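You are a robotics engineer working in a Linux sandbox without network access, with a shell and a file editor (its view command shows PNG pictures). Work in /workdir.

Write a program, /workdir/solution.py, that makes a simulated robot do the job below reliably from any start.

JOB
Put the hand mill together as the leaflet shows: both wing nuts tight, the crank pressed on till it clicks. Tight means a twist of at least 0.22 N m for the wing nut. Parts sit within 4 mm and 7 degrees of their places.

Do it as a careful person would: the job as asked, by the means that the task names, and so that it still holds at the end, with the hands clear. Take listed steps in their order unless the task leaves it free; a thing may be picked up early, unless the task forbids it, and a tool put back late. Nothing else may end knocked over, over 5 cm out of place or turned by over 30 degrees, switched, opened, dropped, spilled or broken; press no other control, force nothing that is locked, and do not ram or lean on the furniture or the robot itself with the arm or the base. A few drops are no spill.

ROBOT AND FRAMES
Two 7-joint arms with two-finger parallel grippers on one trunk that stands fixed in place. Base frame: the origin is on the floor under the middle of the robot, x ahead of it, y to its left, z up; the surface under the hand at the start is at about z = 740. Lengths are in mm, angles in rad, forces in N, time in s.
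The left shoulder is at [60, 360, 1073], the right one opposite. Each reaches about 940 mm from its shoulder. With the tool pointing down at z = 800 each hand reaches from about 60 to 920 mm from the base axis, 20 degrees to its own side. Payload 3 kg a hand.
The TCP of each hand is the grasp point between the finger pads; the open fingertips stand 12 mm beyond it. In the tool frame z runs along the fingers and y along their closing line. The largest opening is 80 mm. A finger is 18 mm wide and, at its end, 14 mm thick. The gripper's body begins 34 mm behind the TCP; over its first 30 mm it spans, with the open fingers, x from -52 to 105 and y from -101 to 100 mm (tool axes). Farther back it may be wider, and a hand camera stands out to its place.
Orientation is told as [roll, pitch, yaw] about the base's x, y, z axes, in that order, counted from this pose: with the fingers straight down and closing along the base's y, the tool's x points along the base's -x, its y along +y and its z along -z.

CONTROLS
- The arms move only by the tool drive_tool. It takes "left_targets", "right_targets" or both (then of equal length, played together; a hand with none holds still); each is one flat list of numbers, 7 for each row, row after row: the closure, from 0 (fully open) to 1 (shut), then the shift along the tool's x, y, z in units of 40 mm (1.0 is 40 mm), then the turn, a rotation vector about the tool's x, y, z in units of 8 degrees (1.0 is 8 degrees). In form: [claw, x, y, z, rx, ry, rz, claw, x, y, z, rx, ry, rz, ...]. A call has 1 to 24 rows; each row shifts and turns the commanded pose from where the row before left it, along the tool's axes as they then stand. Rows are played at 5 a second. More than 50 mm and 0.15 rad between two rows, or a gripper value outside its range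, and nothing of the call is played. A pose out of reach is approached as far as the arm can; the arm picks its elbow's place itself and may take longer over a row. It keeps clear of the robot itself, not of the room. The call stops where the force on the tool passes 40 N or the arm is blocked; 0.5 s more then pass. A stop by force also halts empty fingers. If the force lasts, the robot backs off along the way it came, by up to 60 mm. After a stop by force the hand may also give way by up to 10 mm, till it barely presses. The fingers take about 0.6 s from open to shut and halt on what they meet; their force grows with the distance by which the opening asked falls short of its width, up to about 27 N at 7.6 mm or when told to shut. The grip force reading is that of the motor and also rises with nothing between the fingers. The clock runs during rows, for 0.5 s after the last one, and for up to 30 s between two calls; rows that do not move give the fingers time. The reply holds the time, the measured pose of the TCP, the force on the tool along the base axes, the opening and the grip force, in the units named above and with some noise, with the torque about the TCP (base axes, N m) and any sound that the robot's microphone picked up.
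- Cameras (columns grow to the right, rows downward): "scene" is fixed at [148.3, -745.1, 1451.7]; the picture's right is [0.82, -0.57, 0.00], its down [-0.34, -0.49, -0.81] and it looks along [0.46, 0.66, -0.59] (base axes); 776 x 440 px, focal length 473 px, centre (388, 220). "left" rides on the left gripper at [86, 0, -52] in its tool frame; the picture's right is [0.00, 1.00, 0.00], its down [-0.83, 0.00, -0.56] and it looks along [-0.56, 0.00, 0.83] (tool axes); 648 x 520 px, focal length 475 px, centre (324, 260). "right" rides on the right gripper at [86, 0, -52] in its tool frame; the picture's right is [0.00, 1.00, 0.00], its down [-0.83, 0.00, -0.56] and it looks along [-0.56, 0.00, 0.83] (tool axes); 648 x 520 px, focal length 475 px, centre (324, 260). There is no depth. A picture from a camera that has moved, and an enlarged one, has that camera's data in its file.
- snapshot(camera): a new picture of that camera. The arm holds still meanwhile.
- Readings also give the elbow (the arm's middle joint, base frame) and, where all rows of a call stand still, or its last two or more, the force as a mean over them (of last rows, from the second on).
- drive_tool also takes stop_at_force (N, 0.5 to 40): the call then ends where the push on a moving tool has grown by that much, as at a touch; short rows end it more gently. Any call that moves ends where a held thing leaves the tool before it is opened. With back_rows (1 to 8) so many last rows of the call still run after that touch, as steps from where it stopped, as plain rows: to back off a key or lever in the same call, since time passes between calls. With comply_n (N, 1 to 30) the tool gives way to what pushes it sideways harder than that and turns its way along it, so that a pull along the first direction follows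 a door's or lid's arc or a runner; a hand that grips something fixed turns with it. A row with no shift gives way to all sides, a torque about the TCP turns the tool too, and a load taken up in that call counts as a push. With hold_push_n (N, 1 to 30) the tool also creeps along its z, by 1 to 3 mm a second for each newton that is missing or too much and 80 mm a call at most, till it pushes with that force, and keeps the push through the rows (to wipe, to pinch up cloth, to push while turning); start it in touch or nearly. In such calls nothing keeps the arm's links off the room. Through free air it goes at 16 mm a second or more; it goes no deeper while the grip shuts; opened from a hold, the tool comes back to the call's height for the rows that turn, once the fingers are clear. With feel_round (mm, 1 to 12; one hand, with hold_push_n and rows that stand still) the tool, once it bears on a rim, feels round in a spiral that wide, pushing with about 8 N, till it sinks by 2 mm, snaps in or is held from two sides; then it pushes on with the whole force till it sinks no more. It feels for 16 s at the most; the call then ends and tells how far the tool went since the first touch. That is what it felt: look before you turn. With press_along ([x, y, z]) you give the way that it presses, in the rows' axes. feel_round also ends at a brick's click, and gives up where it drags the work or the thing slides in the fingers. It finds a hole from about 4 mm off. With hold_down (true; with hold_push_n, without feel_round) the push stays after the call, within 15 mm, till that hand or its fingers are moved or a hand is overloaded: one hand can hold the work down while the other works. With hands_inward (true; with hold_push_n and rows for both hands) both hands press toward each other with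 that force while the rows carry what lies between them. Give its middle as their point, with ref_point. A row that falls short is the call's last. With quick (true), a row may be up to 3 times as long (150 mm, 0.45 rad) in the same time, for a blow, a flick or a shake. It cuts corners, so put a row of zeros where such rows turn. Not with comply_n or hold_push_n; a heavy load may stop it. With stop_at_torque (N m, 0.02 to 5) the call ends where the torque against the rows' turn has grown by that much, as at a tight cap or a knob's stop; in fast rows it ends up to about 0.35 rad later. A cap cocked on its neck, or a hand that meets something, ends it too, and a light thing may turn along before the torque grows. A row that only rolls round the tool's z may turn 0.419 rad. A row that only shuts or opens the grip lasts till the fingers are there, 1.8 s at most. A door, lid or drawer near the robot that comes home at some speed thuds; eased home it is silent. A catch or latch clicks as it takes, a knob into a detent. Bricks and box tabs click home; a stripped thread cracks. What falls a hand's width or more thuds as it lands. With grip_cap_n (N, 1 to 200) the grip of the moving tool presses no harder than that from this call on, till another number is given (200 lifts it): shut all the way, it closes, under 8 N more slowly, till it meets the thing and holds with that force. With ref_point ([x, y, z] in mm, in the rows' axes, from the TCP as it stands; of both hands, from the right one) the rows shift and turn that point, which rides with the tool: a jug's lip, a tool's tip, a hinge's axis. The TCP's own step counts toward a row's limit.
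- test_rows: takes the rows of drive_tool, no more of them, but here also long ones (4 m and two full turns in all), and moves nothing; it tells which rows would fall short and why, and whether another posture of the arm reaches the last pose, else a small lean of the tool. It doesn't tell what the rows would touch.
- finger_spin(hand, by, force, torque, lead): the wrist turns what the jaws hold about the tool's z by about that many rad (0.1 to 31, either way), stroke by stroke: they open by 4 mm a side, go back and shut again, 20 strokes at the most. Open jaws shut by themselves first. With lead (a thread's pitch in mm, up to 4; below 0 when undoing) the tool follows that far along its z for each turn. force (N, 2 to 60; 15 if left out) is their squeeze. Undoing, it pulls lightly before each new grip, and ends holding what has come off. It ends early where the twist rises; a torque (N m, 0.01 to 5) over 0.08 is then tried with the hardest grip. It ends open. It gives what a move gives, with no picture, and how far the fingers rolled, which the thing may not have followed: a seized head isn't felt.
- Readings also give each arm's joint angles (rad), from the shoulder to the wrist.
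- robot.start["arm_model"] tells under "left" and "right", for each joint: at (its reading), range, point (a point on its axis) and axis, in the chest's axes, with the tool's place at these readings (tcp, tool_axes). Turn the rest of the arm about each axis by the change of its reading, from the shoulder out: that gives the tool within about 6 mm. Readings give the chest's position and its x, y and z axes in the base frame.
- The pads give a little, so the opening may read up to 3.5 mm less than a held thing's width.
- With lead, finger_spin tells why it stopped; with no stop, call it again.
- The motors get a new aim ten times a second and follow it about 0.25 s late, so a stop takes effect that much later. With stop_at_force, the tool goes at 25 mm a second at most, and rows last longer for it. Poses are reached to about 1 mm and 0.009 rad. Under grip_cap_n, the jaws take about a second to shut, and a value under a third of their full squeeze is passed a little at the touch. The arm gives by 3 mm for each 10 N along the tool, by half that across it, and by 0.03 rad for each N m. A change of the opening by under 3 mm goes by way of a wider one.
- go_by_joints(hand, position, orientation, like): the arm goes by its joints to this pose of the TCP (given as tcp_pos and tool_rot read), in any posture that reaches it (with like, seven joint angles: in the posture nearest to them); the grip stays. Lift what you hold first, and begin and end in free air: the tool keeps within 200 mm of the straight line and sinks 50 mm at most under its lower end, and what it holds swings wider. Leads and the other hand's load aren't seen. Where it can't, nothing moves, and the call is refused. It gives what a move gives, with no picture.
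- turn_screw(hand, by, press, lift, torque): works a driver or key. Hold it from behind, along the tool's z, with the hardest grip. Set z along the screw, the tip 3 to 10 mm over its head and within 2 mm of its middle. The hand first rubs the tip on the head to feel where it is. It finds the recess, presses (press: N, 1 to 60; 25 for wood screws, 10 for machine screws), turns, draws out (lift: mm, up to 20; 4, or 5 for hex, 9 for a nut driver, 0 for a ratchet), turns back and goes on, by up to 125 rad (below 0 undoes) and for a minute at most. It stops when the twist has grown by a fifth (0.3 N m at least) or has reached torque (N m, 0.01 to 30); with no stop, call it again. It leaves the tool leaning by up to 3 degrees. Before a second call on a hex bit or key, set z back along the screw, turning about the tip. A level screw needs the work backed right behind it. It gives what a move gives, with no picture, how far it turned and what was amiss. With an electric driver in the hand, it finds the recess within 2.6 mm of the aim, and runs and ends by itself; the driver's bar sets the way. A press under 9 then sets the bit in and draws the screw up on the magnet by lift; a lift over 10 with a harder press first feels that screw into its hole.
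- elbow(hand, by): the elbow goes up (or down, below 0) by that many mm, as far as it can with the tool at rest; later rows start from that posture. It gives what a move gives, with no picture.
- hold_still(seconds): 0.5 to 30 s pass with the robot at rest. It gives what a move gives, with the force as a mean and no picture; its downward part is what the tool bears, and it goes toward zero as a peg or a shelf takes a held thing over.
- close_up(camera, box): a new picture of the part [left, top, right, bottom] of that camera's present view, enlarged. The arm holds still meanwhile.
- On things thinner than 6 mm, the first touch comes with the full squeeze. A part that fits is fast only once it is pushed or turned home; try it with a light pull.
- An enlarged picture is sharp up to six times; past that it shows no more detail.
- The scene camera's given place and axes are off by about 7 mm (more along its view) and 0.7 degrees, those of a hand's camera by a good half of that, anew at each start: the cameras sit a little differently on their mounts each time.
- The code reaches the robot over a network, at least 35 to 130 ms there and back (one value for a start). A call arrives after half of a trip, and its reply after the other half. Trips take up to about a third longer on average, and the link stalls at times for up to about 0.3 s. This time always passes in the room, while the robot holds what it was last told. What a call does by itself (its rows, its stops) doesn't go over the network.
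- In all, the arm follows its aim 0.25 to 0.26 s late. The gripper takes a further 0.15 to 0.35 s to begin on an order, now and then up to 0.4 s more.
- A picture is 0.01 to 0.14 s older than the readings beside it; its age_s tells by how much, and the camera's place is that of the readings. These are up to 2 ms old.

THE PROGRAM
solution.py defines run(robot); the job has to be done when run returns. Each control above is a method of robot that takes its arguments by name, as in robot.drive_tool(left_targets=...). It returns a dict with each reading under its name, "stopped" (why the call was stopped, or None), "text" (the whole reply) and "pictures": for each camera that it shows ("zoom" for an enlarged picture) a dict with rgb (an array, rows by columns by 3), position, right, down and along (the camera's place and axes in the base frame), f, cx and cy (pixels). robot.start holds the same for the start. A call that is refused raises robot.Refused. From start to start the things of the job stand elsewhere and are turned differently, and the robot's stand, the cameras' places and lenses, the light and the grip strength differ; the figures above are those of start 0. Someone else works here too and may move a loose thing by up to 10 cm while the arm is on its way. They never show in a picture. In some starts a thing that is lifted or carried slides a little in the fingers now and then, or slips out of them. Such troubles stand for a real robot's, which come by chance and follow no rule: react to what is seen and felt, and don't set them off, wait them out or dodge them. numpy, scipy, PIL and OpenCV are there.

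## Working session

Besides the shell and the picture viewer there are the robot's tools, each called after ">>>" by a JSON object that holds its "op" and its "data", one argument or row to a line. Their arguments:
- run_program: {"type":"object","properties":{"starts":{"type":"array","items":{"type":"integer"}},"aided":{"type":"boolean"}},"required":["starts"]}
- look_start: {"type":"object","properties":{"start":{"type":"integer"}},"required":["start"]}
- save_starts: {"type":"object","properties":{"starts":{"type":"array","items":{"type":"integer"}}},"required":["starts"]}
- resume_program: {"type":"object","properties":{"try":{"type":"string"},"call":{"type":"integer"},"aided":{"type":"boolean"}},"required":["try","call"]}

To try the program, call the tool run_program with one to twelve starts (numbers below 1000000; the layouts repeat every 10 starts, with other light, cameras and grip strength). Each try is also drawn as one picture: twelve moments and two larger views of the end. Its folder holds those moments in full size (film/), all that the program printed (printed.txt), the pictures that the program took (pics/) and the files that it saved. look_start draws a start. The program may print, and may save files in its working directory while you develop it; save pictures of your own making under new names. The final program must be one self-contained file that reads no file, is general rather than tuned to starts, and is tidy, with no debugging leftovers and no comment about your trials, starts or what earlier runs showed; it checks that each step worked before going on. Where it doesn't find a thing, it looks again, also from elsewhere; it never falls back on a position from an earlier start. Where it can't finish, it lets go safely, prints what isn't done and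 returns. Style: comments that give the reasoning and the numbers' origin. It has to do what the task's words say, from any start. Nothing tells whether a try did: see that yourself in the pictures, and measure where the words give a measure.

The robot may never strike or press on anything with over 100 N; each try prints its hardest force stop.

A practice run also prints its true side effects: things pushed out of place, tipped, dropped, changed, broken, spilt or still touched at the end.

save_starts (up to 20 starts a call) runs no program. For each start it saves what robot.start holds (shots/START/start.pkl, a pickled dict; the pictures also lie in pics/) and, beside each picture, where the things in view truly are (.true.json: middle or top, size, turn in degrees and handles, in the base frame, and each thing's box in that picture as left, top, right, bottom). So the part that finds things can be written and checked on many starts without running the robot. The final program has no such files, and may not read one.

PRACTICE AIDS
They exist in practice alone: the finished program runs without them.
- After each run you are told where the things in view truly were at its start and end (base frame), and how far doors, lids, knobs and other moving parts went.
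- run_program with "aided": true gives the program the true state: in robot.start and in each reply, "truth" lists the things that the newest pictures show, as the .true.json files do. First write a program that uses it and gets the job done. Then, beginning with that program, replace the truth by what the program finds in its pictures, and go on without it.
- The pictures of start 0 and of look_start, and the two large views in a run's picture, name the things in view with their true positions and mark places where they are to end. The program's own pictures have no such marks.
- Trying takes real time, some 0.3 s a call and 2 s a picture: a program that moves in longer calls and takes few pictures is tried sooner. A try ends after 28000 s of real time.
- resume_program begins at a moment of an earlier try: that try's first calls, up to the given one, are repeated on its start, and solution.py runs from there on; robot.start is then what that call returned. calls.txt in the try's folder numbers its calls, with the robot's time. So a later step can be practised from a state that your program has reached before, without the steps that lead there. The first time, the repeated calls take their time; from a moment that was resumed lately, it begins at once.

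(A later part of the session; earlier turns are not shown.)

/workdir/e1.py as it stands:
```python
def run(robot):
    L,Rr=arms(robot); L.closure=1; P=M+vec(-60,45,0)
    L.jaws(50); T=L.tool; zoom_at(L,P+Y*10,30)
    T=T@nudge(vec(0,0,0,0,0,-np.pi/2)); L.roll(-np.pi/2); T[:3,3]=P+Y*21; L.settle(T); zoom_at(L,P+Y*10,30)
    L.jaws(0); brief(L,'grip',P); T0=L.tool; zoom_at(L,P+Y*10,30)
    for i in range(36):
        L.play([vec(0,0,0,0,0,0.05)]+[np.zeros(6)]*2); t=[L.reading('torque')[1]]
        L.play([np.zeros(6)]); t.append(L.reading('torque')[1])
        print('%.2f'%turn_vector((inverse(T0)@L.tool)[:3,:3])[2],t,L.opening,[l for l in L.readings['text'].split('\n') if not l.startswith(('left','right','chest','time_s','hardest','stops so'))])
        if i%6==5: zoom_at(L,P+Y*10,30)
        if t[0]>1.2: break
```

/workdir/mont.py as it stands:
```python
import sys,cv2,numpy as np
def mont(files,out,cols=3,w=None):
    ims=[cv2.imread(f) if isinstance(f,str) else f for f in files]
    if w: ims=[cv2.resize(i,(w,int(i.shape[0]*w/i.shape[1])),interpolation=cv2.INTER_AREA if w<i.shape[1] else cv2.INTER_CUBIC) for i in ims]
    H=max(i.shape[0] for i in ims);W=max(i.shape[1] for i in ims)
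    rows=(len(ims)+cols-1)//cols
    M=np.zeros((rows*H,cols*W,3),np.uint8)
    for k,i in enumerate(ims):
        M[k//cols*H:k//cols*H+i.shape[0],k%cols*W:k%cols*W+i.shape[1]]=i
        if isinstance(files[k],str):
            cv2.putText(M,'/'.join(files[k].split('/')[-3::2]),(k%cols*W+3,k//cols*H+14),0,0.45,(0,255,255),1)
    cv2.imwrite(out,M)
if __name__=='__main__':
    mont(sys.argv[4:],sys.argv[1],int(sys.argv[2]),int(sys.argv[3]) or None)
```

View /workdir/v/a.png

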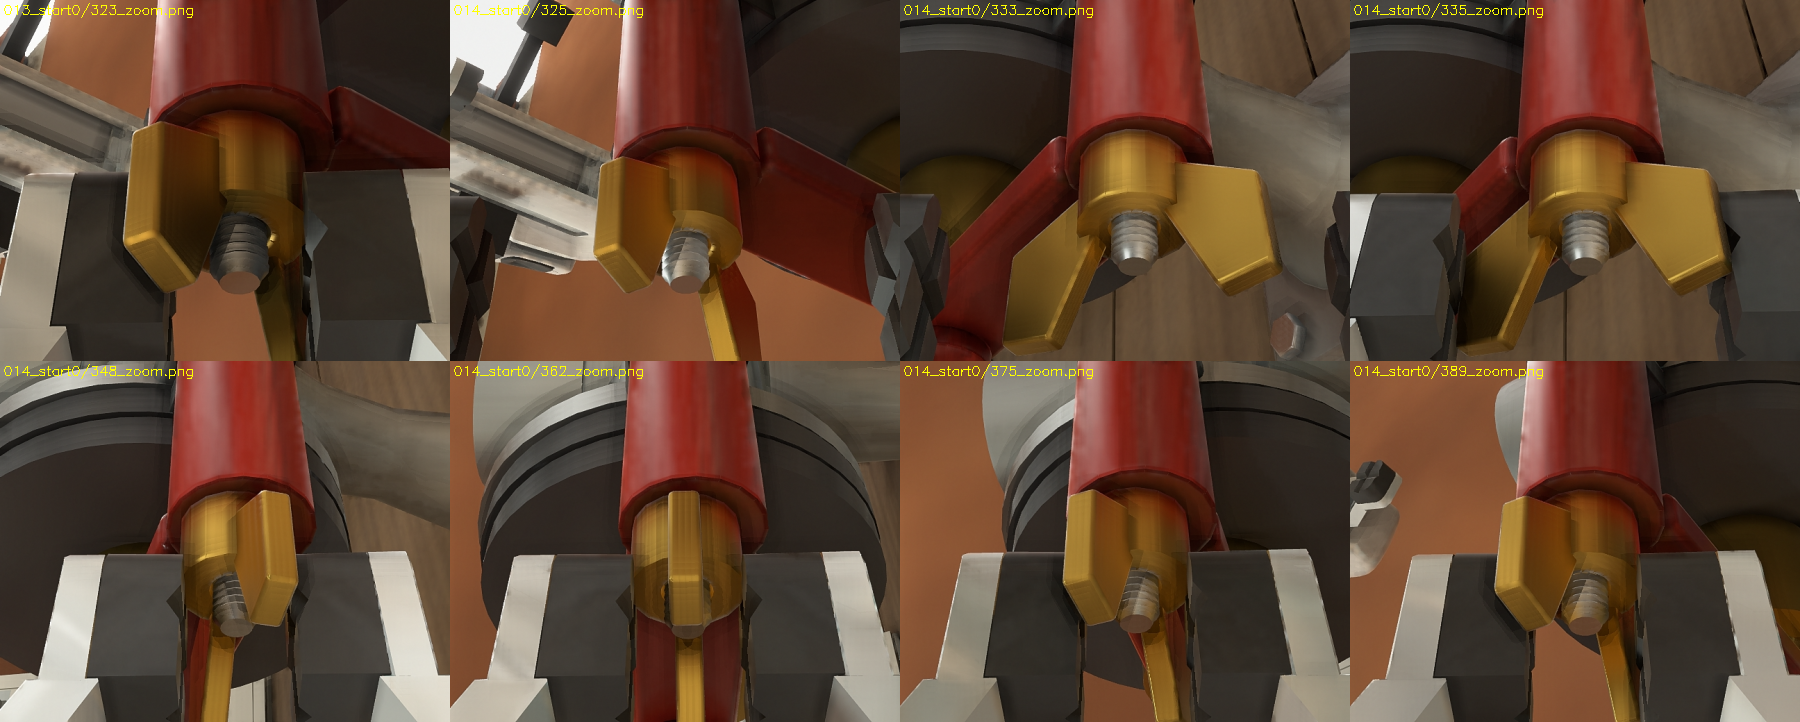

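```bash
cd /workdir && ls -la . src runs | head -80 && cat mk.sh && cat src/10_geom.py src/20_shape.py
```

```text
.:
total 104
drwxr-xr-x  8 agent agent  4096 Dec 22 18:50 .
drwxr-xr-x 22 root  root   4096 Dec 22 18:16 ..
-rw-r--r--  1 agent agent   817 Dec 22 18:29 dev.py
-rw-r--r--  1 agent agent   725 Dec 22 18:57 e1.py
-rw-r--r--  1 agent agent  1287 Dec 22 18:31 f1.py
-rw-r--r--  1 agent agent  1063 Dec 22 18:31 f2.py
-rw-r--r--  1 agent agent  1917 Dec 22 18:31 f3.py
-rw-r--r--  1 agent agent  1880 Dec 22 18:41 f4.py
-rw-r--r--  1 agent agent  4451 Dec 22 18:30 fitdev.py
-rw-r--r--  1 agent agent  1892 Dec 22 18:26 kin.py
-rw-r--r--  1 agent agent  5407 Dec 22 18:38 lib0.py
-rw-r--r--  1 agent agent    77 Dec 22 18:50 mk.sh
-rw-r--r--  1 agent agent   790 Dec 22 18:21 mont.py
drwxr-xr-x  2 agent agent  4096 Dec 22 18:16 pics
drwxr-xr-x 15 agent agent  4096 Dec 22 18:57 runs
drwxr-xr-x 12 agent agent  4096 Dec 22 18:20 shots
-rw-r--r--  1 agent agent 12905 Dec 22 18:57 solution.py
drwxr-xr-x  2 agent agent  4096 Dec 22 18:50 src
drwxr-xr-x  3 agent agent  4096 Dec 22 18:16 start0
drwxr-xr-x  2 agent agent  4096 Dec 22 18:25 v
-rw-r--r--  1 agent agent  1282 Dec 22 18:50 xlib.py

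runs:
total 60
drwxr-xr-x 15 agent agent 4096 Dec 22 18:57 .
drwxr-xr-x  8 agent agent 4096 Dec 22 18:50 ..
drwxr-xr-x  4 agent agent 4096 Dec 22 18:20 002_start0
drwxr-xr-x  4 agent agent 4096 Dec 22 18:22 003_start0
drwxr-xr-x  4 agent agent 4096 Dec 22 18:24 004_start0
drwxr-xr-x  4 agent agent 4096 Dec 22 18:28 005_start0
drwxr-xr-x  4 agent agent 4096 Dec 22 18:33 006_start0
drwxr-xr-x  4 agent agent 4096 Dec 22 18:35 007_start0
drwxr-xr-x  4 agent agent 4096 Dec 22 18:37 008_start0
drwxr-xr-x  4 agent agent 4096 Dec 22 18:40 009_start0
drwxr-xr-x  4 agent agent 4096 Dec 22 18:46 010_start0
drwxr-xr-x  4 agent agent 4096 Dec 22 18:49 011_start0
drwxr-xr-x  4 agent agent 4096 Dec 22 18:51 012_start0
drwxr-xr-x  4 agent agent 4096 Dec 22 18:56 013_start0
drwxr-xr-x  4 agent agent 4096 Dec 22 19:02 014_start0

src:
total 24
drwxr-xr-x 2 agent agent 4096 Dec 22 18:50 .
drwxr-xr-x 8 agent agent 4096 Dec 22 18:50 ..
-rw-r--r-- 1 agent agent 1578 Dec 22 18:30 10_geom.py
-rw-r--r-- 1 agent agent 5309 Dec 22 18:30 20_shape.py
-rw-r--r-- 1 agent agent 4011 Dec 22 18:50 30_arm.py
cat src/10_geom.py src/20_shape.py src/30_arm.py xlib.py e1.py > solution.py
import cv2
import numpy as np
from scipy.spatial.transform import Rotation

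# ----------------------------------------------------------------------------
# Geometry.  Millimetres and radians; a pose is a 4 x 4 matrix.
# ----------------------------------------------------------------------------
X, Y, Z = np.eye(3)
FINGERS_DOWN = np.diag([-1.0, 1.0, -1.0])  # the tool's axes at roll, pitch, yaw 0


def vec(*numbers):
    return np.array(numbers, float)


def norm(v):
    return float(np.linalg.norm(v))


def unit(v):
    v = np.asarray(v, float)
    return v / np.maximum(np.linalg.norm(v, axis=-1, keepdims=True), 1e-12)


def turn(rotvec):
    return Rotation.from_rotvec(np.array(rotvec, float)).as_matrix()


def turn_vector(matrix):
    return Rotation.from_matrix(matrix).as_rotvec()


def pose(place=(0, 0, 0), axes=np.eye(3)):
    T = np.eye(4)
    T[:3, :3], T[:3, 3] = axes, place
    return T


def inverse(T):
    return pose(-T[:3, :3].T @ T[:3, 3], T[:3, :3].T)


def apply(T, points):
    return np.asarray(points, float) @ T[:3, :3].T + T[:3, 3]


def shifted(T, by):
    return pose(T[:3, 3] + by, T[:3, :3])


def nudge(six):
    """The pose that shifts by six[:3] and turns by six[3:]."""
    return pose(six[:3], turn(six[3:]))


def axes_from(z, x):
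    """Right-handed axes with this z and with x as near to the given one as can be."""
    z = unit(z)
    x = unit(np.asarray(x, float) - z * np.dot(x, z))
    return np.column_stack([x, np.cross(z, x), z])


def wrap(angle, period=2 * np.pi):
    return (angle + period / 2) % period - period / 2


# ----------------------------------------------------------------------------
# Shapes: turned solids and boxes, with the edges that they show to a camera.
# ----------------------------------------------------------------------------
class Shape:
    LIFT = 0.25  # edge points are tested for sight this far off their own surface

    def __init__(self):
        self.cones, self.rings, self.boxes, self.lines = [], [], [], []

    def turned(self, origin, axis, profile, edges=True):
        """Adds a solid of revolution; profile: (radius, height), anticlockwise round the material."""
        origin, axis, profile = vec(*origin), vec(*axis), np.array(profile, float)
        frame = axes_from(axis, X if abs(axis[0]) < 0.9 else Y)
        steps = np.diff(profile, axis=0)
        normals = unit(np.column_stack([steps[:, 1], -steps[:, 0]]))
        for a, b, normal in zip(profile, profile[1:], normals):
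            self.cones.append((origin, frame, a, b, normal, edges))
        closed = np.allclose(profile[0], profile[-1])
        for i in range(0 if closed else 1, len(normals)):
            # A bend of under 30 degrees shows no crease.
            if edges and profile[i, 0] > 0 and normals[i - 1] @ normals[i] < 0.87:
                self.rings.append((origin, frame, profile[i], unit(normals[i - 1] + normals[i])))
        return self

    def rod(self, origin, axis, radius, start, end, bore=0.0, edges=True):
        profile = [(bore, start), (radius, start), (radius, end), (bore, end)]
        return self.turned(origin, axis, profile + profile[:1] if bore else profile, edges)

    def box(self, low, high, edges=True, place=np.eye(4)):
        low, high = np.minimum(low, high), np.maximum(low, high)
        T, half = place @ pose((low + high) / 2), (high - low) / 2
        self.boxes.append((inverse(T), half))
        for along in range(3 if edges else 0):
            for signs in ((1, 1), (1, -1), (-1, 1), (-1, -1)):
                out = np.insert(vec(*signs), along, 0)
                ends = [apply(T, (out + s * np.eye(3)[along]) * half) for s in (-1, 1)]
                self.lines.append((*ends, T[:3, :3] @ unit(out)))
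        return self

    def outline(self, eye, spacing):
        """Points on the creases and on the outlines seen from eye: place, tangent, outward way."""
        parts, lines = [], list(self.lines)
        for origin, frame, (r, h), out in self.rings:
            count = max(12, int(2 * np.pi * r / spacing))
            angle = (np.arange(count) + 0.5) * 2 * np.pi / count
            radial = np.outer(np.cos(angle), frame[:, 0]) + np.outer(np.sin(angle), frame[:, 1])
            parts.append((origin + r * radial + h * frame[:, 2], np.cross(frame[:, 2], radial),
                          out[0] * radial + out[1] * frame[:, 2]))
        for origin, frame, a, b, normal, edges in self.cones:
            if not edges or normal[0] < 0.3:
                continue
            e = (eye - origin) @ frame
            grazing = (a[0] - normal[1] * (e[2] - a[1]) / normal[0]) / max(np.hypot(*e[:2]), 1e-6)
            for side in (-1, 1) if abs(grazing) < 1 else ():
                angle = np.arctan2(e[1], e[0]) + side * np.arccos(grazing)
                radial = frame @ vec(np.cos(angle), np.sin(angle), 0)
                lines.append((*(origin + r * radial + h * frame[:, 2] for r, h in (a, b)),
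                              normal[0] * radial + normal[1] * frame[:, 2]))
        for a, b, out in lines:
            count = int(norm(b - a) / spacing)
            if count:
                share = (np.arange(count)[:, None] + 0.5) / count
                parts.append((a + share * (b - a), np.tile(unit(b - a), (count, 1)),
                              np.tile(out, (count, 1))))
        return [np.vstack(column) for column in zip(*parts)]

    def hides(self, points, eye):
        """Which of the points have some of this shape between them and the eye."""
        hidden = np.zeros(len(points), bool)
        rays = eye - points
        with np.errstate(all="ignore"):
            for origin, frame, a, b, _, _ in self.cones:
                p, d = (points - origin) @ frame, rays @ frame
                if abs(a[1] - b[1]) < 1e-6:
                    t = (a[1] - p[:, 2]) / d[:, 2]
                    r = np.hypot(p[:, 0] + t * d[:, 0], p[:, 1] + t * d[:, 1])
                    hidden |= (t > 0) & (t < 1) & ((r - a[0]) * (r - b[0]) <= 0)
                    continue
                slope = (b[0] - a[0]) / (b[1] - a[1])
                r, dr = a[0] + slope * (p[:, 2] - a[1]), slope * d[:, 2]
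                qa = d[:, 0] ** 2 + d[:, 1] ** 2 - dr ** 2
                qb = p[:, 0] * d[:, 0] + p[:, 1] * d[:, 1] - r * dr
                root = np.sqrt(qb ** 2 - qa * (p[:, 0] ** 2 + p[:, 1] ** 2 - r ** 2))
                for t in ((-qb - root) / qa, (-qb + root) / qa):
                    h = p[:, 2] + t * d[:, 2]
                    hidden |= (t > 0) & (t < 1) & ((h - a[1]) * (h - b[1]) <= 0)
            for T, half in self.boxes:
                p, d = apply(T, points), rays @ T[:3, :3].T
                t0, t1 = (-half - p) / d, (half - p) / d
                enter, leave = np.minimum(t0, t1).max(1), np.maximum(t0, t1).min(1)
                hidden |= (enter < leave) & (leave > 0) & (enter < 1)
        return hidden
```

```bash
cd /workdir && cat src/30_arm.py xlib.py && cat e1.py
```

```text
# ----------------------------------------------------------------------------
# The arms.
# ----------------------------------------------------------------------------
class Setback(Exception):
    """A step did not work out; it may be tried again."""


def swing_and_twist(axes, middle):
    """Splits tool axes into a lean away from straight down and a yaw within pi of middle."""
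    lean = np.cross(-Z, axes[:, 2])
    lean = unit(lean) * np.arctan2(norm(lean), -axes[2, 2])
    flat = turn(-lean) @ axes @ FINGERS_DOWN
    return lean, middle + wrap(np.arctan2(flat[1, 0], flat[0, 0]) - middle)


def hand_axes(lean, yaw):
    return turn(lean) @ turn(Z * yaw) @ FINGERS_DOWN


class Arm:
    def __init__(self, robot, side, readings):
        self.robot, self.side, self.readings = robot, side, readings
        self.sign = 1 if side == "left" else -1
        self.closure = 1 - min(self.opening, 80) / 80
        self.stopped = None

    def reading(self, name):
        return np.array(self.readings[f"{self.side}_{name}"], float)

    @property
    def tool(self):
        axes = Rotation.from_euler("xyz", self.reading("tool_rot")).as_matrix() @ FINGERS_DOWN
        return pose(self.reading("tcp_pos"), axes)

    @property
    def place(self):
        return self.reading("tcp_pos")

    @property
    def opening(self):
        return float(self.reading("opening"))

    def note(self, reply):
        self.readings.update(reply)
        self.stopped = reply["stopped"]
        return not self.stopped

    def play(self, rows, **options):
        """Plays rows of (shift in mm, turn in rad), both in tool axes; False if it was stopped."""
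        for first in range(0, len(rows), 24):
            numbers = [float(n) for row in rows[first:first + 24]
                       for n in (self.closure, *row[:3] / 40, *row[3:] / np.radians(8))]
            if not self.note(self.robot.drive_tool(**{f"{self.side}_targets": numbers}, **options)):
                return False
        return True

    def path(self, start, goal, step):
        """Poses along a straight line.  Lean and yaw are blended each by itself: the shortest
        turn between two poses can lead through the wrist's stretched position and flip it."""
        middle = -1.0 * self.sign  # about the middle of the last joint's range
        (lean0, yaw0), (lean1, yaw1) = (swing_and_twist(T[:3, :3], middle) for T in (start, goal))
        if abs(wrap(yaw1 - yaw0)) < 0.6:
            yaw1 = yaw0 + wrap(yaw1 - yaw0)
        way = goal[:3, 3] - start[:3, 3]
        count = int(np.ceil(max(norm(way) / step, np.hypot(norm(lean1 - lean0), yaw1 - yaw0) / 0.11, 1e-6)))
        return [pose(start[:3, 3] + s * way, hand_axes(lean0 + s * (lean1 - lean0), yaw0 + s * (yaw1 - yaw0)))
                for s in np.arange(1, count + 1) / count]

    def move(self, *goals, step=35, **options):
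        poses = [self.tool]
        for goal in goals:
            poses += self.path(poses[-1], goal, step)
        changes = [inverse(a) @ b for a, b in zip(poses, poses[1:])]
        return self.play([np.r_[c[:3, 3], turn_vector(c[:3, :3])] for c in changes], **options)

    def shift(self, by, **options):
        return self.move(shifted(self.tool, by), **options)

    def settle(self, goal, near=0.5, tries=5):
        """The arm lands about 1 mm and 0.005 rad off its aim, so the rest is made up by the reading."""
        for _ in range(tries):
            error = inverse(self.tool) @ goal
            shift, twist = error[:3, 3], turn_vector(error[:3, :3])
            if norm(shift) < near and norm(twist) < 0.007:
                break
            self.play([np.r_[0.8 * shift, 0.7 * twist * (norm(twist) > 0.005)]])

    def roll(self, angle, step=0.4, **options):
        count = int(np.ceil(abs(angle) / step))
        return self.play([vec(0, 0, 0, 0, 0, angle / count)] * count, **options)

    def jaws(self, opening, **options):
        self.closure = 1 - opening / 80
        return self.play([np.zeros(6)], **options)

np.set_printoptions(precision=2,suppress=True,linewidth=170)
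CAM_P=vec(86,0,-52); CAM_R=np.c_[vec(0,1,0),unit([-0.8276,0,-0.5614]),unit([-0.5614,0,0.8276])]
M=vec(650,-130,880)
def arms(robot):
    rd=dict(robot.start); return Arm(robot,'left',rd),Arm(robot,'right',rd)
def brief(a,tag,ref=0):
    snd=[l for l in a.readings['text'].split('\n') if not l.startswith(('stopped','left','right','chest','time_s','hardest','stops so'))]
    print(tag,a.readings['time_s'],a.place-ref,'F',a.reading('force'),'T',a.reading('torque'),'w',a.opening,'q',a.reading('joint angles'),str(a.stopped)[:80],snd)
def tr(robot,name,cam='scene'):
    r=robot.snapshot(camera=cam); print('   TRUTH',[(t['centre'],t['yaw'],t['tilt']) for t in r['truth'] if name in t['name']])
def zoom_at(arm,P,half):
    C=arm.tool@pose(CAM_P,CAM_R); q=apply(inverse(C),P); u,v=q[:2]/q[2]*474.9+vec(324,260); h=max(54,half*474.9/q[2]); k=h*520/648
    u=np.clip(u,h,648-h); v=np.clip(v,k,520-k)
    return arm.robot.close_up(camera=arm.side,box=[int(u-h),int(v-k),int(u+h),int(v+k)])['pictures']['zoom']
def view_pose(P,R,d): return pose(np.asarray(P,float)-R@CAM_R[:,2]*d-R@CAM_P,R)
def cam_frame(along,down):
    z=unit(along); y=unit(np.asarray(down,float)-z*np.dot(down,z)); return np.c_[np.cross(y,z),y,z]@CAM_R.T
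def run(robot):
    L,Rr=arms(robot); L.closure=1; P=M+vec(-60,45,0)
    L.jaws(50); T=L.tool; zoom_at(L,P+Y*10,30)
    T=T@nudge(vec(0,0,0,0,0,-np.pi/2)); L.roll(-np.pi/2); T[:3,3]=P+Y*21; L.settle(T); zoom_at(L,P+Y*10,30)
    L.jaws(0); brief(L,'grip',P); T0=L.tool; zoom_at(L,P+Y*10,30)
    for i in range(36):
        L.play([vec(0,0,0,0,0,0.05)]+[np.zeros(6)]*2); t=[L.reading('torque')[1]]
        L.play([np.zeros(6)]); t.append(L.reading('torque')[1])
        print('%.2f'%turn_vector((inverse(T0)@L.tool)[:3,:3])[2],t,L.opening,[l for l in L.readings['text'].split('\n') if not l.startswith(('left','right','chest','time_s','hardest','stops so'))])
        if i%6==5: zoom_at(L,P+Y*10,30)
        if t[0]>1.2: break
```

```bash
cd /workdir && cat dev.py fitdev.py f3.py kin.py
```

```text
import json,glob,cv2,numpy as np
from lib0 import *
np.set_printoptions(precision=2,suppress=True,linewidth=170)
def load(f,cam=None):
    d=json.load(open(f[:-4]+'.json')); d={k:(np.array(v,float) if isinstance(v,list) else v) for k,v in d.items()}
    d['rgb']=cv2.imread(f)[:,:,::-1].copy(); d['file']=f; d['cam']=cam
    return d
def pic(run,n,cam=None):
    return load(glob.glob(f'/workdir/runs/{run:03d}_*/pics/{n:03d}_*.png')[0],cam)
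def ray(p,uv):
    return unit(p['along']+p['right']*(uv[0]-p['cx'])/p['f']+p['down']*(uv[1]-p['cy'])/p['f'])
def tri(obs):
    M=np.zeros((3,3));b=np.zeros(3)
    for p,uv in obs:
        d=ray(p,uv);Q=np.eye(3)-np.outer(d,d);M+=Q;b+=Q@p['position']
    return np.linalg.solve(M,b)
def onplane(p,uv,ax,v):
    d=ray(p,uv); return p['position']+d*(v-p['position'][ax])/d[ax]
# development fitter: free dimensions, numeric Jacobian
import json,glob,sys
for f in ('10_geom','20_shape'): exec(open(f'/workdir/src/{f}.py').read())
from dev import load,pic,tri,onplane,ray
from mont import mont
def campose(p): 
    M=np.c_[p['right'],p['down'],p['along']]; u,_,vt=np.linalg.svd(M); return pose(p['position'],u@vt)
def project(p,C,P,fs=0,k1=0):
    q=apply(inverse(C),P); n=q[:,:2]/q[:,2:]
    n=n*(1+fs+k1*(n**2).sum(1,keepdims=True))
    return n*p['f']+vec(p['cx'],p['cy'])-0.5,q[:,2]
def prep(p):
    if 'log' not in p: p['log']=cv2.GaussianBlur(np.log(p['rgb'].astype(np.float32)+20),(0,0),0.8)
    return p['log']
def peaks(p,uv,n,W,K=4):
    im=prep(p); o=np.arange(-W-2,W+3,dtype=np.float32); t=np.c_[-n[:,1],n[:,0]]
    acc=0
    for s in (-3,-1.5,0,1.5,3):
        c=uv+s*t
        acc=acc+cv2.remap(im,(c[:,:1]+n[:,:1]*o).astype(np.float32),(c[:,1:]+n[:,1:]*o).astype(np.float32),cv2.INTER_LINEAR,borderMode=cv2.BORDER_REPLICATE)
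    acc/=5
    d=(acc[:,2:]-acc[:,:-2])/2
    m=d.mean(2,keepdims=True)
    g=np.sqrt(m[...,0]**2+4*((d-m)**2).sum(2))
    a,b,c=g[:,:-2],g[:,1:-1],g[:,2:]
    s=np.where((b>a)&(b>=c),b,0); sub=0.5*(a-c)/np.minimum(a-2*b+c,-1e-9)
    idx=np.argsort(-s,1)[:,:K]
    return np.take_along_axis(o[2:-2]+np.clip(sub,-.5,.5),idx,1),np.take_along_axis(s,idx,1)
class Dev:
    """scene(par,pic)->[(shape,T,fit?)]"""
    def __init__(s,pics,scene,par,spacing=2.): s.pics=pics;s.scene=scene;s.par=dict(par);s.sp=spacing
    def cam(s,p,par):
        h=p['cam'][0]; g=lambda k:par.get(h+k,0)
        return campose(p)@nudge(vec(g('tx'),g('ty'),g('tz'),g('rx')/1000,g('ry')/1000,g('rz')/1000)),g('f')/1000,g('k')/1000
    def pts(s,p,par):
        C,fs,k=s.cam(p,par); out=[]
        for sh,T,use in s.scene(par,p):
            if use:
                P,t,o=sh.outline(apply(inverse(T),C[:3,3]),s.sp); out.append((apply(T,P),t@T[:3,:3].T,o@T[:3,:3].T))
        return [np.vstack(c) for c in zip(*out)]
    def vis(s,p,par):
        C,fs,k=s.cam(p,par); P,t,o=s.pts(p,par)
        uv,z=project(p,C,P,fs,k); t2=project(p,C,P+t*0.01,fs,k)[0]-uv
        H,W=p['rgb'].shape[:2]
        ok=(uv[:,0]>4)&(uv[:,0]<W-5)&(uv[:,1]>4)&(uv[:,1]<H-5)&(z>10)
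        for sh,T,use in s.scene(par,p):
            Ti=inverse(T); ok&=~sh.hides(apply(Ti,P+0.25*o),apply(Ti,C[:3,3]))
        t2=unit(t2); return P,t,uv,z,np.c_[t2[:,1],-t2[:,0]],ok
    def fit(s,free,sigs=(2,1.2,.7,.4,.3,.2),prior={},quiet=False):
        for sig in sigs:
            Js=[];Ds=[];Ss=[];ids=[]
            for ip,p in enumerate(s.pics):
                P,t,uv,z,n,ok=s.vis(p,s.par); mm=z[ok]/p['f']
                if ok.sum()<3: continue
                d,st=peaks(p,uv[ok],n[ok],int(np.ceil(3*sig/mm.mean()))+1)
                J=[]
                for k in free:
                    for e in (1e-4,-1e-4):
                        q=dict(s.par);q[k]=q.get(k,0)+e
                        P2=s.pts(p,q)[0]
                        if len(P2)==len(P): break
                    C,fs,k1=s.cam(p,q)
                    J.append(((project(p,C,P2,fs,k1)[0]-uv)*n).sum(1)[ok]/e*mm if len(P2)==len(P) else 0*mm)
                Js.append(np.array(J).T);Ds.append(d*mm[:,None]);Ss.append(st);ids.append(np.full(ok.sum(),ip))
            J=np.vstack(Js);K=min(d.shape[1] for d in Ds);D=np.vstack([d[:,:K] for d in Ds]);S=np.vstack([d[:,:K] for d in Ss]);ids=np.concatenate(ids)
            S=S**2/(S**2+0.03**2)
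            x=np.zeros(len(free))
            for it in range(10):
                r=D-(J@x)[:,None]; w=S*np.exp(-r**2/2/sig**2); w=w/(w.sum(1,keepdims=True)+0.15)
                W=w.sum(1); H=J.T@(J*W[:,None])+1e-2*np.eye(len(free)); x=np.linalg.solve(H,J.T@(w*D).sum(1))
            for k,v in zip(free,x): s.par[k]=s.par.get(k,0)+v
            rms=np.sqrt((w*r**2).sum()/w.sum())
            if not quiet: print('sig',sig,'n',len(W),'inl %.2f rms %.3f'%(W.mean(),rms))
        sd=np.sqrt(np.diag(np.linalg.inv(H)))*rms*3
        print(' '.join(f'{k}={s.par[k]:.2f}({e:.2f})' for k,e in zip(free,sd)))
        if not quiet: print('per view',[round(W[ids==i].mean(),2) for i in np.unique(ids)])
    def draw(s,p,k=1):
        P,t,uv,z,n,ok=s.vis(p,s.par); im=cv2.resize(p['rgb'][:,:,::-1],None,fx=k,fy=k,interpolation=cv2.INTER_CUBIC)
        for u,v in uv[ok]: cv2.circle(im,(int(((u+.5)*k-.5)*16),int(((v+.5)*k-.5)*16)),12,(0,255,0),-1,cv2.LINE_AA,4)
        return im
CAMS=[h+k for h in 'lr' for k in ('tx','ty','tz','rx','ry','rz')]
from fitdev import *
CAL=dict(ltx=-1.1,lty=-1.0,ltz=4.64,lrx=-9.45,lry=4.0,lrz=8.5,rtx=-3.2,rty=2.76,rtz=-2.2,rrx=-1.2,rry=1.8,rrz=0)
def fix(p):
    D=Dev([],None,CAL);C=D.cam(p,CAL)[0]; q=dict(p);q.update(position=C[:3,3],right=C[:3,0],down=C[:3,1],along=C[:3,2]);return q
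if __name__=='__main__':
    a=fix(pic(4,23,'left'))
    pts=[(51,214),(112,222),(208,235),(222,237),(478,273),(491,275),(603,291),(72,198),(67,236),(122,203),(117,246),(202,214),(197,256),(218,191),(208,283),(510,255),(503,300),(586,268),(580,316),(488,217),(470,331)]
    Q=np.array([onplane(a,uv,2,758) for uv in pts]); d=unit(Q[6]-Q[0]); n=np.cross(Z,d); m=(Q[0]+Q[6])/2; print(m,np.degrees(np.arctan2(d[1],d[0])))
    for uv,q in zip(pts,Q): print(uv,vec((q-Q[0])@d,(q-Q[0])@n))
    print('crank'); a=fix(pic(4,12,'right'))
    pts=[(527,94),(597,127),(551,213),(483,181),(472,160),(503,191),(521,201),(347,458),(364,468),(358,415),(335,468),(108,362),(130,305),(105,350),(165,308),(300,375),(280,458)]
    Q=np.array([onplane(a,uv,2,752.5) for uv in pts]); R=turn(Z*np.radians(153))
    for uv,q in zip(pts,Q): print(uv,(q-vec(660,-440,752))@R)
    print('nut'); a=fix(pic(4,27,'left'))
    for uv,z in [((338,252),750),((240,252),750),((436,252),750),((294,252),750),((383,252),750),((135,120),762),((168,82),762),((232,143),762),((205,175),762),((540,402),762),((510,437),762),((300,195),750),((275,222),750)]:
        print(uv,(onplane(a,uv,2,z)-vec(671,304,740))@turn(Z*np.radians(-131)))
    print('hopper'); a=fix(pic(4,19,'right'))
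    for uv,z in [((123,372),825),((587,355),825),((138,372),825),((571,355),825),((265,140),745),((385,135),745),((265,178),765),((388,168),765)]:
        print(uv,(onplane(a,uv,2,z)-vec(820,-364,740)))
    print('block'); a=fix(pic(4,20,'right'))
    for uv,z in [((5,237),760),((268,236),760),((294,433),760),((40,433),760),((79,338),760),((217,343),760)]:
        print(uv,(onplane(a,uv,2,z)))
import pickle,numpy as np
from lib0 import *
S=pickle.load(open('/workdir/shots/0/start.pkl','rb'))
def fk(hand,q,full=False):
    m=S['arm_model'][hand]; R=np.eye(3); t=np.zeros(3); pts=[];axs=[]
    for i in range(7):
        p=np.array(m['point'][i]);a=np.array(m['axis'][i])
        pts.append(R@p+t+A(0,0,1073));axs.append(R@a)
        Ri=rotm(unit(a)*(q[i]-m['at'][i])); t=t+R@(p-Ri@p); R=R@Ri
    P=R@np.array(m['tcp'])+t+A(0,0,1073); Rt=R@np.array(m['tool_axes']).T
    return (P,Rt,np.array(pts),np.array(axs)) if full else (P,Rt)
def ik(hand,P,Rt,q0=None,it=300):
    m=S['arm_model'][hand]; rg=np.array(m['range']); q=np.array(m['at'] if q0 is None else q0,float); mid=rg.mean(1); half=(rg[:,1]-rg[:,0])/2
    for k in range(it):
        p,R,pts,axs=fk(hand,q,True)
        e=np.r_[(P-p)/300,rotv(Rt@R.T)]
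        J=np.vstack([np.cross(axs,p-pts).T/300,axs.T])
        Ji=J.T@np.linalg.inv(J@J.T+1e-3*np.eye(6))
        n=np.linalg.norm(e); 
        dq=Ji@(e*min(1,0.2/max(n,1e-9)))+(np.eye(7)-Ji@J)@(-0.1*((q-mid)/half)**3)*(k<it-30)
        q=np.clip(q+dq,rg[:,0],rg[:,1])
    return q,n*300,np.min(np.minimum(q-rg[:,0],rg[:,1]-q))
if __name__=='__main__':
    np.set_printoptions(precision=2,suppress=True,linewidth=150)
    print(fk('left',[0.056,1.119,0.187,0.492,-0.159,1.541,-1.34])[0],[848.9,271.4,1000.2])
    print(fk('left',[0.054,0.942,0.028,1.115,0.017,1.632,0.073])[0],[707.2,305.9,863.])
    print(fk('right',[-0.316,0.325,0.094,2.065,-0.037,0.756,-1.297])[0],[634.7,-489.6,915.4])
    for P in ([600,-60,910],[720,-60,910],[600,140,910],[720,140,910]):
        for x in ([0,0,1],[1,0,0],[-1,0,0],[0,0,-1]):
            print('nut',P,x,*ik('left',A(*P),frame([0,-1,0],x)))
    for P in ([910,178,820],[960,303,820],[910,453,820],[660,-60,940],[660,140,940]):
        for pit in (0,-0.3,-0.5,-0.7):
            print('plate',P,pit,*ik('left',A(*P),rpy2R([0,pit,0])))
```

View /workdir/start0/pics/000_scene.png

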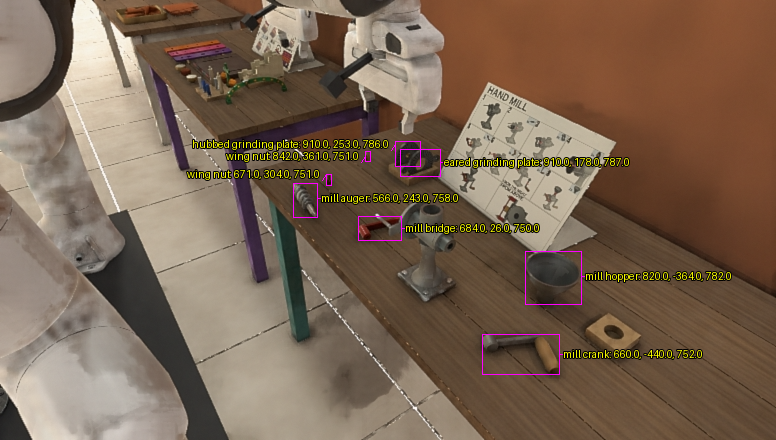

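```bash
cd /workdir && ls runs/*/pics | head -150; cat shots/0/pics/*scene*.true.json 2>/dev/null | head -150; ls shots/0 shots/0/pics
```

```text
runs/002_start0/pics:
000_left.json
000_left.png
000_right.json
000_right.png
000_scene.json
000_scene.png
001_zoom.json
001_zoom.png
002_zoom.json
002_zoom.png
003_zoom.json
003_zoom.png
004_zoom.json
004_zoom.png

runs/003_start0/pics:
000_left.json
000_left.png
000_right.json
000_right.png
000_scene.json
000_scene.png
002_right.json
002_right.png
003_zoom.json
003_zoom.png
004_zoom.json
004_zoom.png
005_zoom.json
005_zoom.png
006_zoom.json
006_zoom.png

runs/004_start0/pics:
000_left.json
000_left.png
000_right.json
000_right.png
000_scene.json
000_scene.png
002_zoom.json
002_zoom.png
003_zoom.json
003_zoom.png
004_zoom.json
004_zoom.png
005_zoom.json
005_zoom.png
006_zoom.json
006_zoom.png
007_zoom.json
007_zoom.png
008_zoom.json
008_zoom.png
012_zoom.json
012_zoom.png
014_zoom.json
014_zoom.png
017_zoom.json
017_zoom.png
019_zoom.json
019_zoom.png
020_zoom.json
020_zoom.png
023_zoom.json
023_zoom.png
024_zoom.json
024_zoom.png
025_zoom.json
025_zoom.png
027_zoom.json
027_zoom.png
029_zoom.json
029_zoom.png
032_zoom.json
032_zoom.png
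034_zoom.json
034_zoom.png
036_zoom.json
036_zoom.png
037_zoom.json
037_zoom.png
040_zoom.json
040_zoom.png

runs/005_start0/pics:
000_left.json
000_left.png
000_right.json
000_right.png
000_scene.json
000_scene.png
003_right.json
003_right.png
004_zoom.json
004_zoom.png
008_right.json
008_right.png
009_zoom.json
009_zoom.png
012_right.json
012_right.png
013_zoom.json
013_zoom.png
017_right.json
017_right.png
018_zoom.json
018_zoom.png
021_right.json
021_right.png
022_zoom.json
022_zoom.png
026_right.json
026_right.png
027_zoom.json
027_zoom.png
030_right.json
030_right.png
031_zoom.json
031_zoom.png
036_left.json
036_left.png
037_zoom.json
037_zoom.png
041_left.json
041_left.png
042_zoom.json
042_zoom.png
045_left.json
045_left.png
046_zoom.json
046_zoom.png
050_left.json
050_left.png
051_zoom.json
051_zoom.png
054_left.json
054_left.png
055_zoom.json
055_zoom.png
059_left.json
059_left.png
060_zoom.json
060_zoom.png

runs/006_start0/pics:
000_left.json
000_left.png
000_right.json
{"time_s": 0.0, "things": [{"name": "mill auger", "centre": [566.0, 243.0, 758.0], "size": [36.0, 36.0, 166.0], "yaw": -13.0, "tilt": 90, "foot_top_z": [740.0, 776.0], "box": [293, 183, 317, 217]}, {"name": "eared grinding plate", "centre": [910.0, 178.0, 787.0], "size": [87.0, 142.0, 7.0], "yaw": 0.0, "tilt": 90, "foot_top_z": [744.0, 831.0], "box": [400, 149, 440, 176]}, {"name": "hubbed grinding plate", "centre": [910.0, 253.0, 786.0], "size": [85.0, 85.0, 28.0], "yaw": 121.0, "tilt": 90, "foot_top_z": [744.0, 829.0], "box": [395, 141, 420, 166]}, {"name": "mill bridge", "centre": [684.0, 26.0, 750.0], "size": [19.0, 139.0, 43.0], "yaw": 73.0, "tilt": 90, "foot_top_z": [740.0, 759.0], "box": [358, 216, 401, 240]}, {"name": "mill hopper", "centre": [820.0, -364.0, 782.0], "size": [104.0, 104.0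, 85.0], "yaw": 80.0, "tilt": 0, "foot_top_z": [740.0, 825.0], "box": [525, 251, 581, 304]}, {"name": "wing nut", "centre": [842.0, 361.0, 751.0], "size": [36.0, 15.0, 22.0], "yaw": -107.0, "tilt": 0, "foot_top_z": [740.0, 762.0], "box": [365, 151, 370, 161]}, {"name": "wing nut", "centre": [671.0, 304.0, 751.0], "size": [36.0, 15.0, 22.0], "yaw": -131.0, "tilt": 0, "foot_top_z": [740.0, 762.0], "box": [326, 174, 331, 185]}, {"name": "mill crank", "centre": [660.0, -440.0, 752.0], "size": [120.0, 26.0, 85.0], "yaw": 153.0, "tilt": 90, "foot_top_z": [739.0, 766.0], "box": [482, 334, 559, 374]}]}shots/0:
pics
start.pkl

shots/0/pics:
000_left.json
000_left.png
000_left.true.json
000_right.json
000_right.png
000_right.true.json
000_scene.json
000_scene.png
000_scene.true.json
```

```bash
cd /workdir && cat mont.py && python3 mont.py v/m1.png 2 800 runs/003_start0/pics/003_zoom.png runs/003_start0/pics/004_zoom.png runs/003_start0/pics/005_zoom.png runs/003_start0/pics/006_zoom.png && python3 mont.py v/m2.png 3 600 runs/004_start0/pics/012_zoom.png runs/004_start0/pics/014_zoom.png runs/004_start0/pics/017_zoom.png runs/004_start0/pics/019_zoom.png runs/004_start0/pics/020_zoom.png runs/004_start0/pics/040_zoom.png
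```

```text
import sys,cv2,numpy as np
def mont(files,out,cols=3,w=None):
    ims=[cv2.imread(f) if isinstance(f,str) else f for f in files]
    if w: ims=[cv2.resize(i,(w,int(i.shape[0]*w/i.shape[1])),interpolation=cv2.INTER_AREA if w<i.shape[1] else cv2.INTER_CUBIC) for i in ims]
    H=max(i.shape[0] for i in ims);W=max(i.shape[1] for i in ims)
    rows=(len(ims)+cols-1)//cols
    M=np.zeros((rows*H,cols*W,3),np.uint8)
    for k,i in enumerate(ims):
        M[k//cols*H:k//cols*H+i.shape[0],k%cols*W:k%cols*W+i.shape[1]]=i
        if isinstance(files[k],str):
            cv2.putText(M,'/'.join(files[k].split('/')[-3::2]),(k%cols*W+3,k//cols*H+14),0,0.45,(0,255,255),1)
    cv2.imwrite(out,M)
if __name__=='__main__':
    mont(sys.argv[4:],sys.argv[1],int(sys.argv[2]),int(sys.argv[3]) or None)
```

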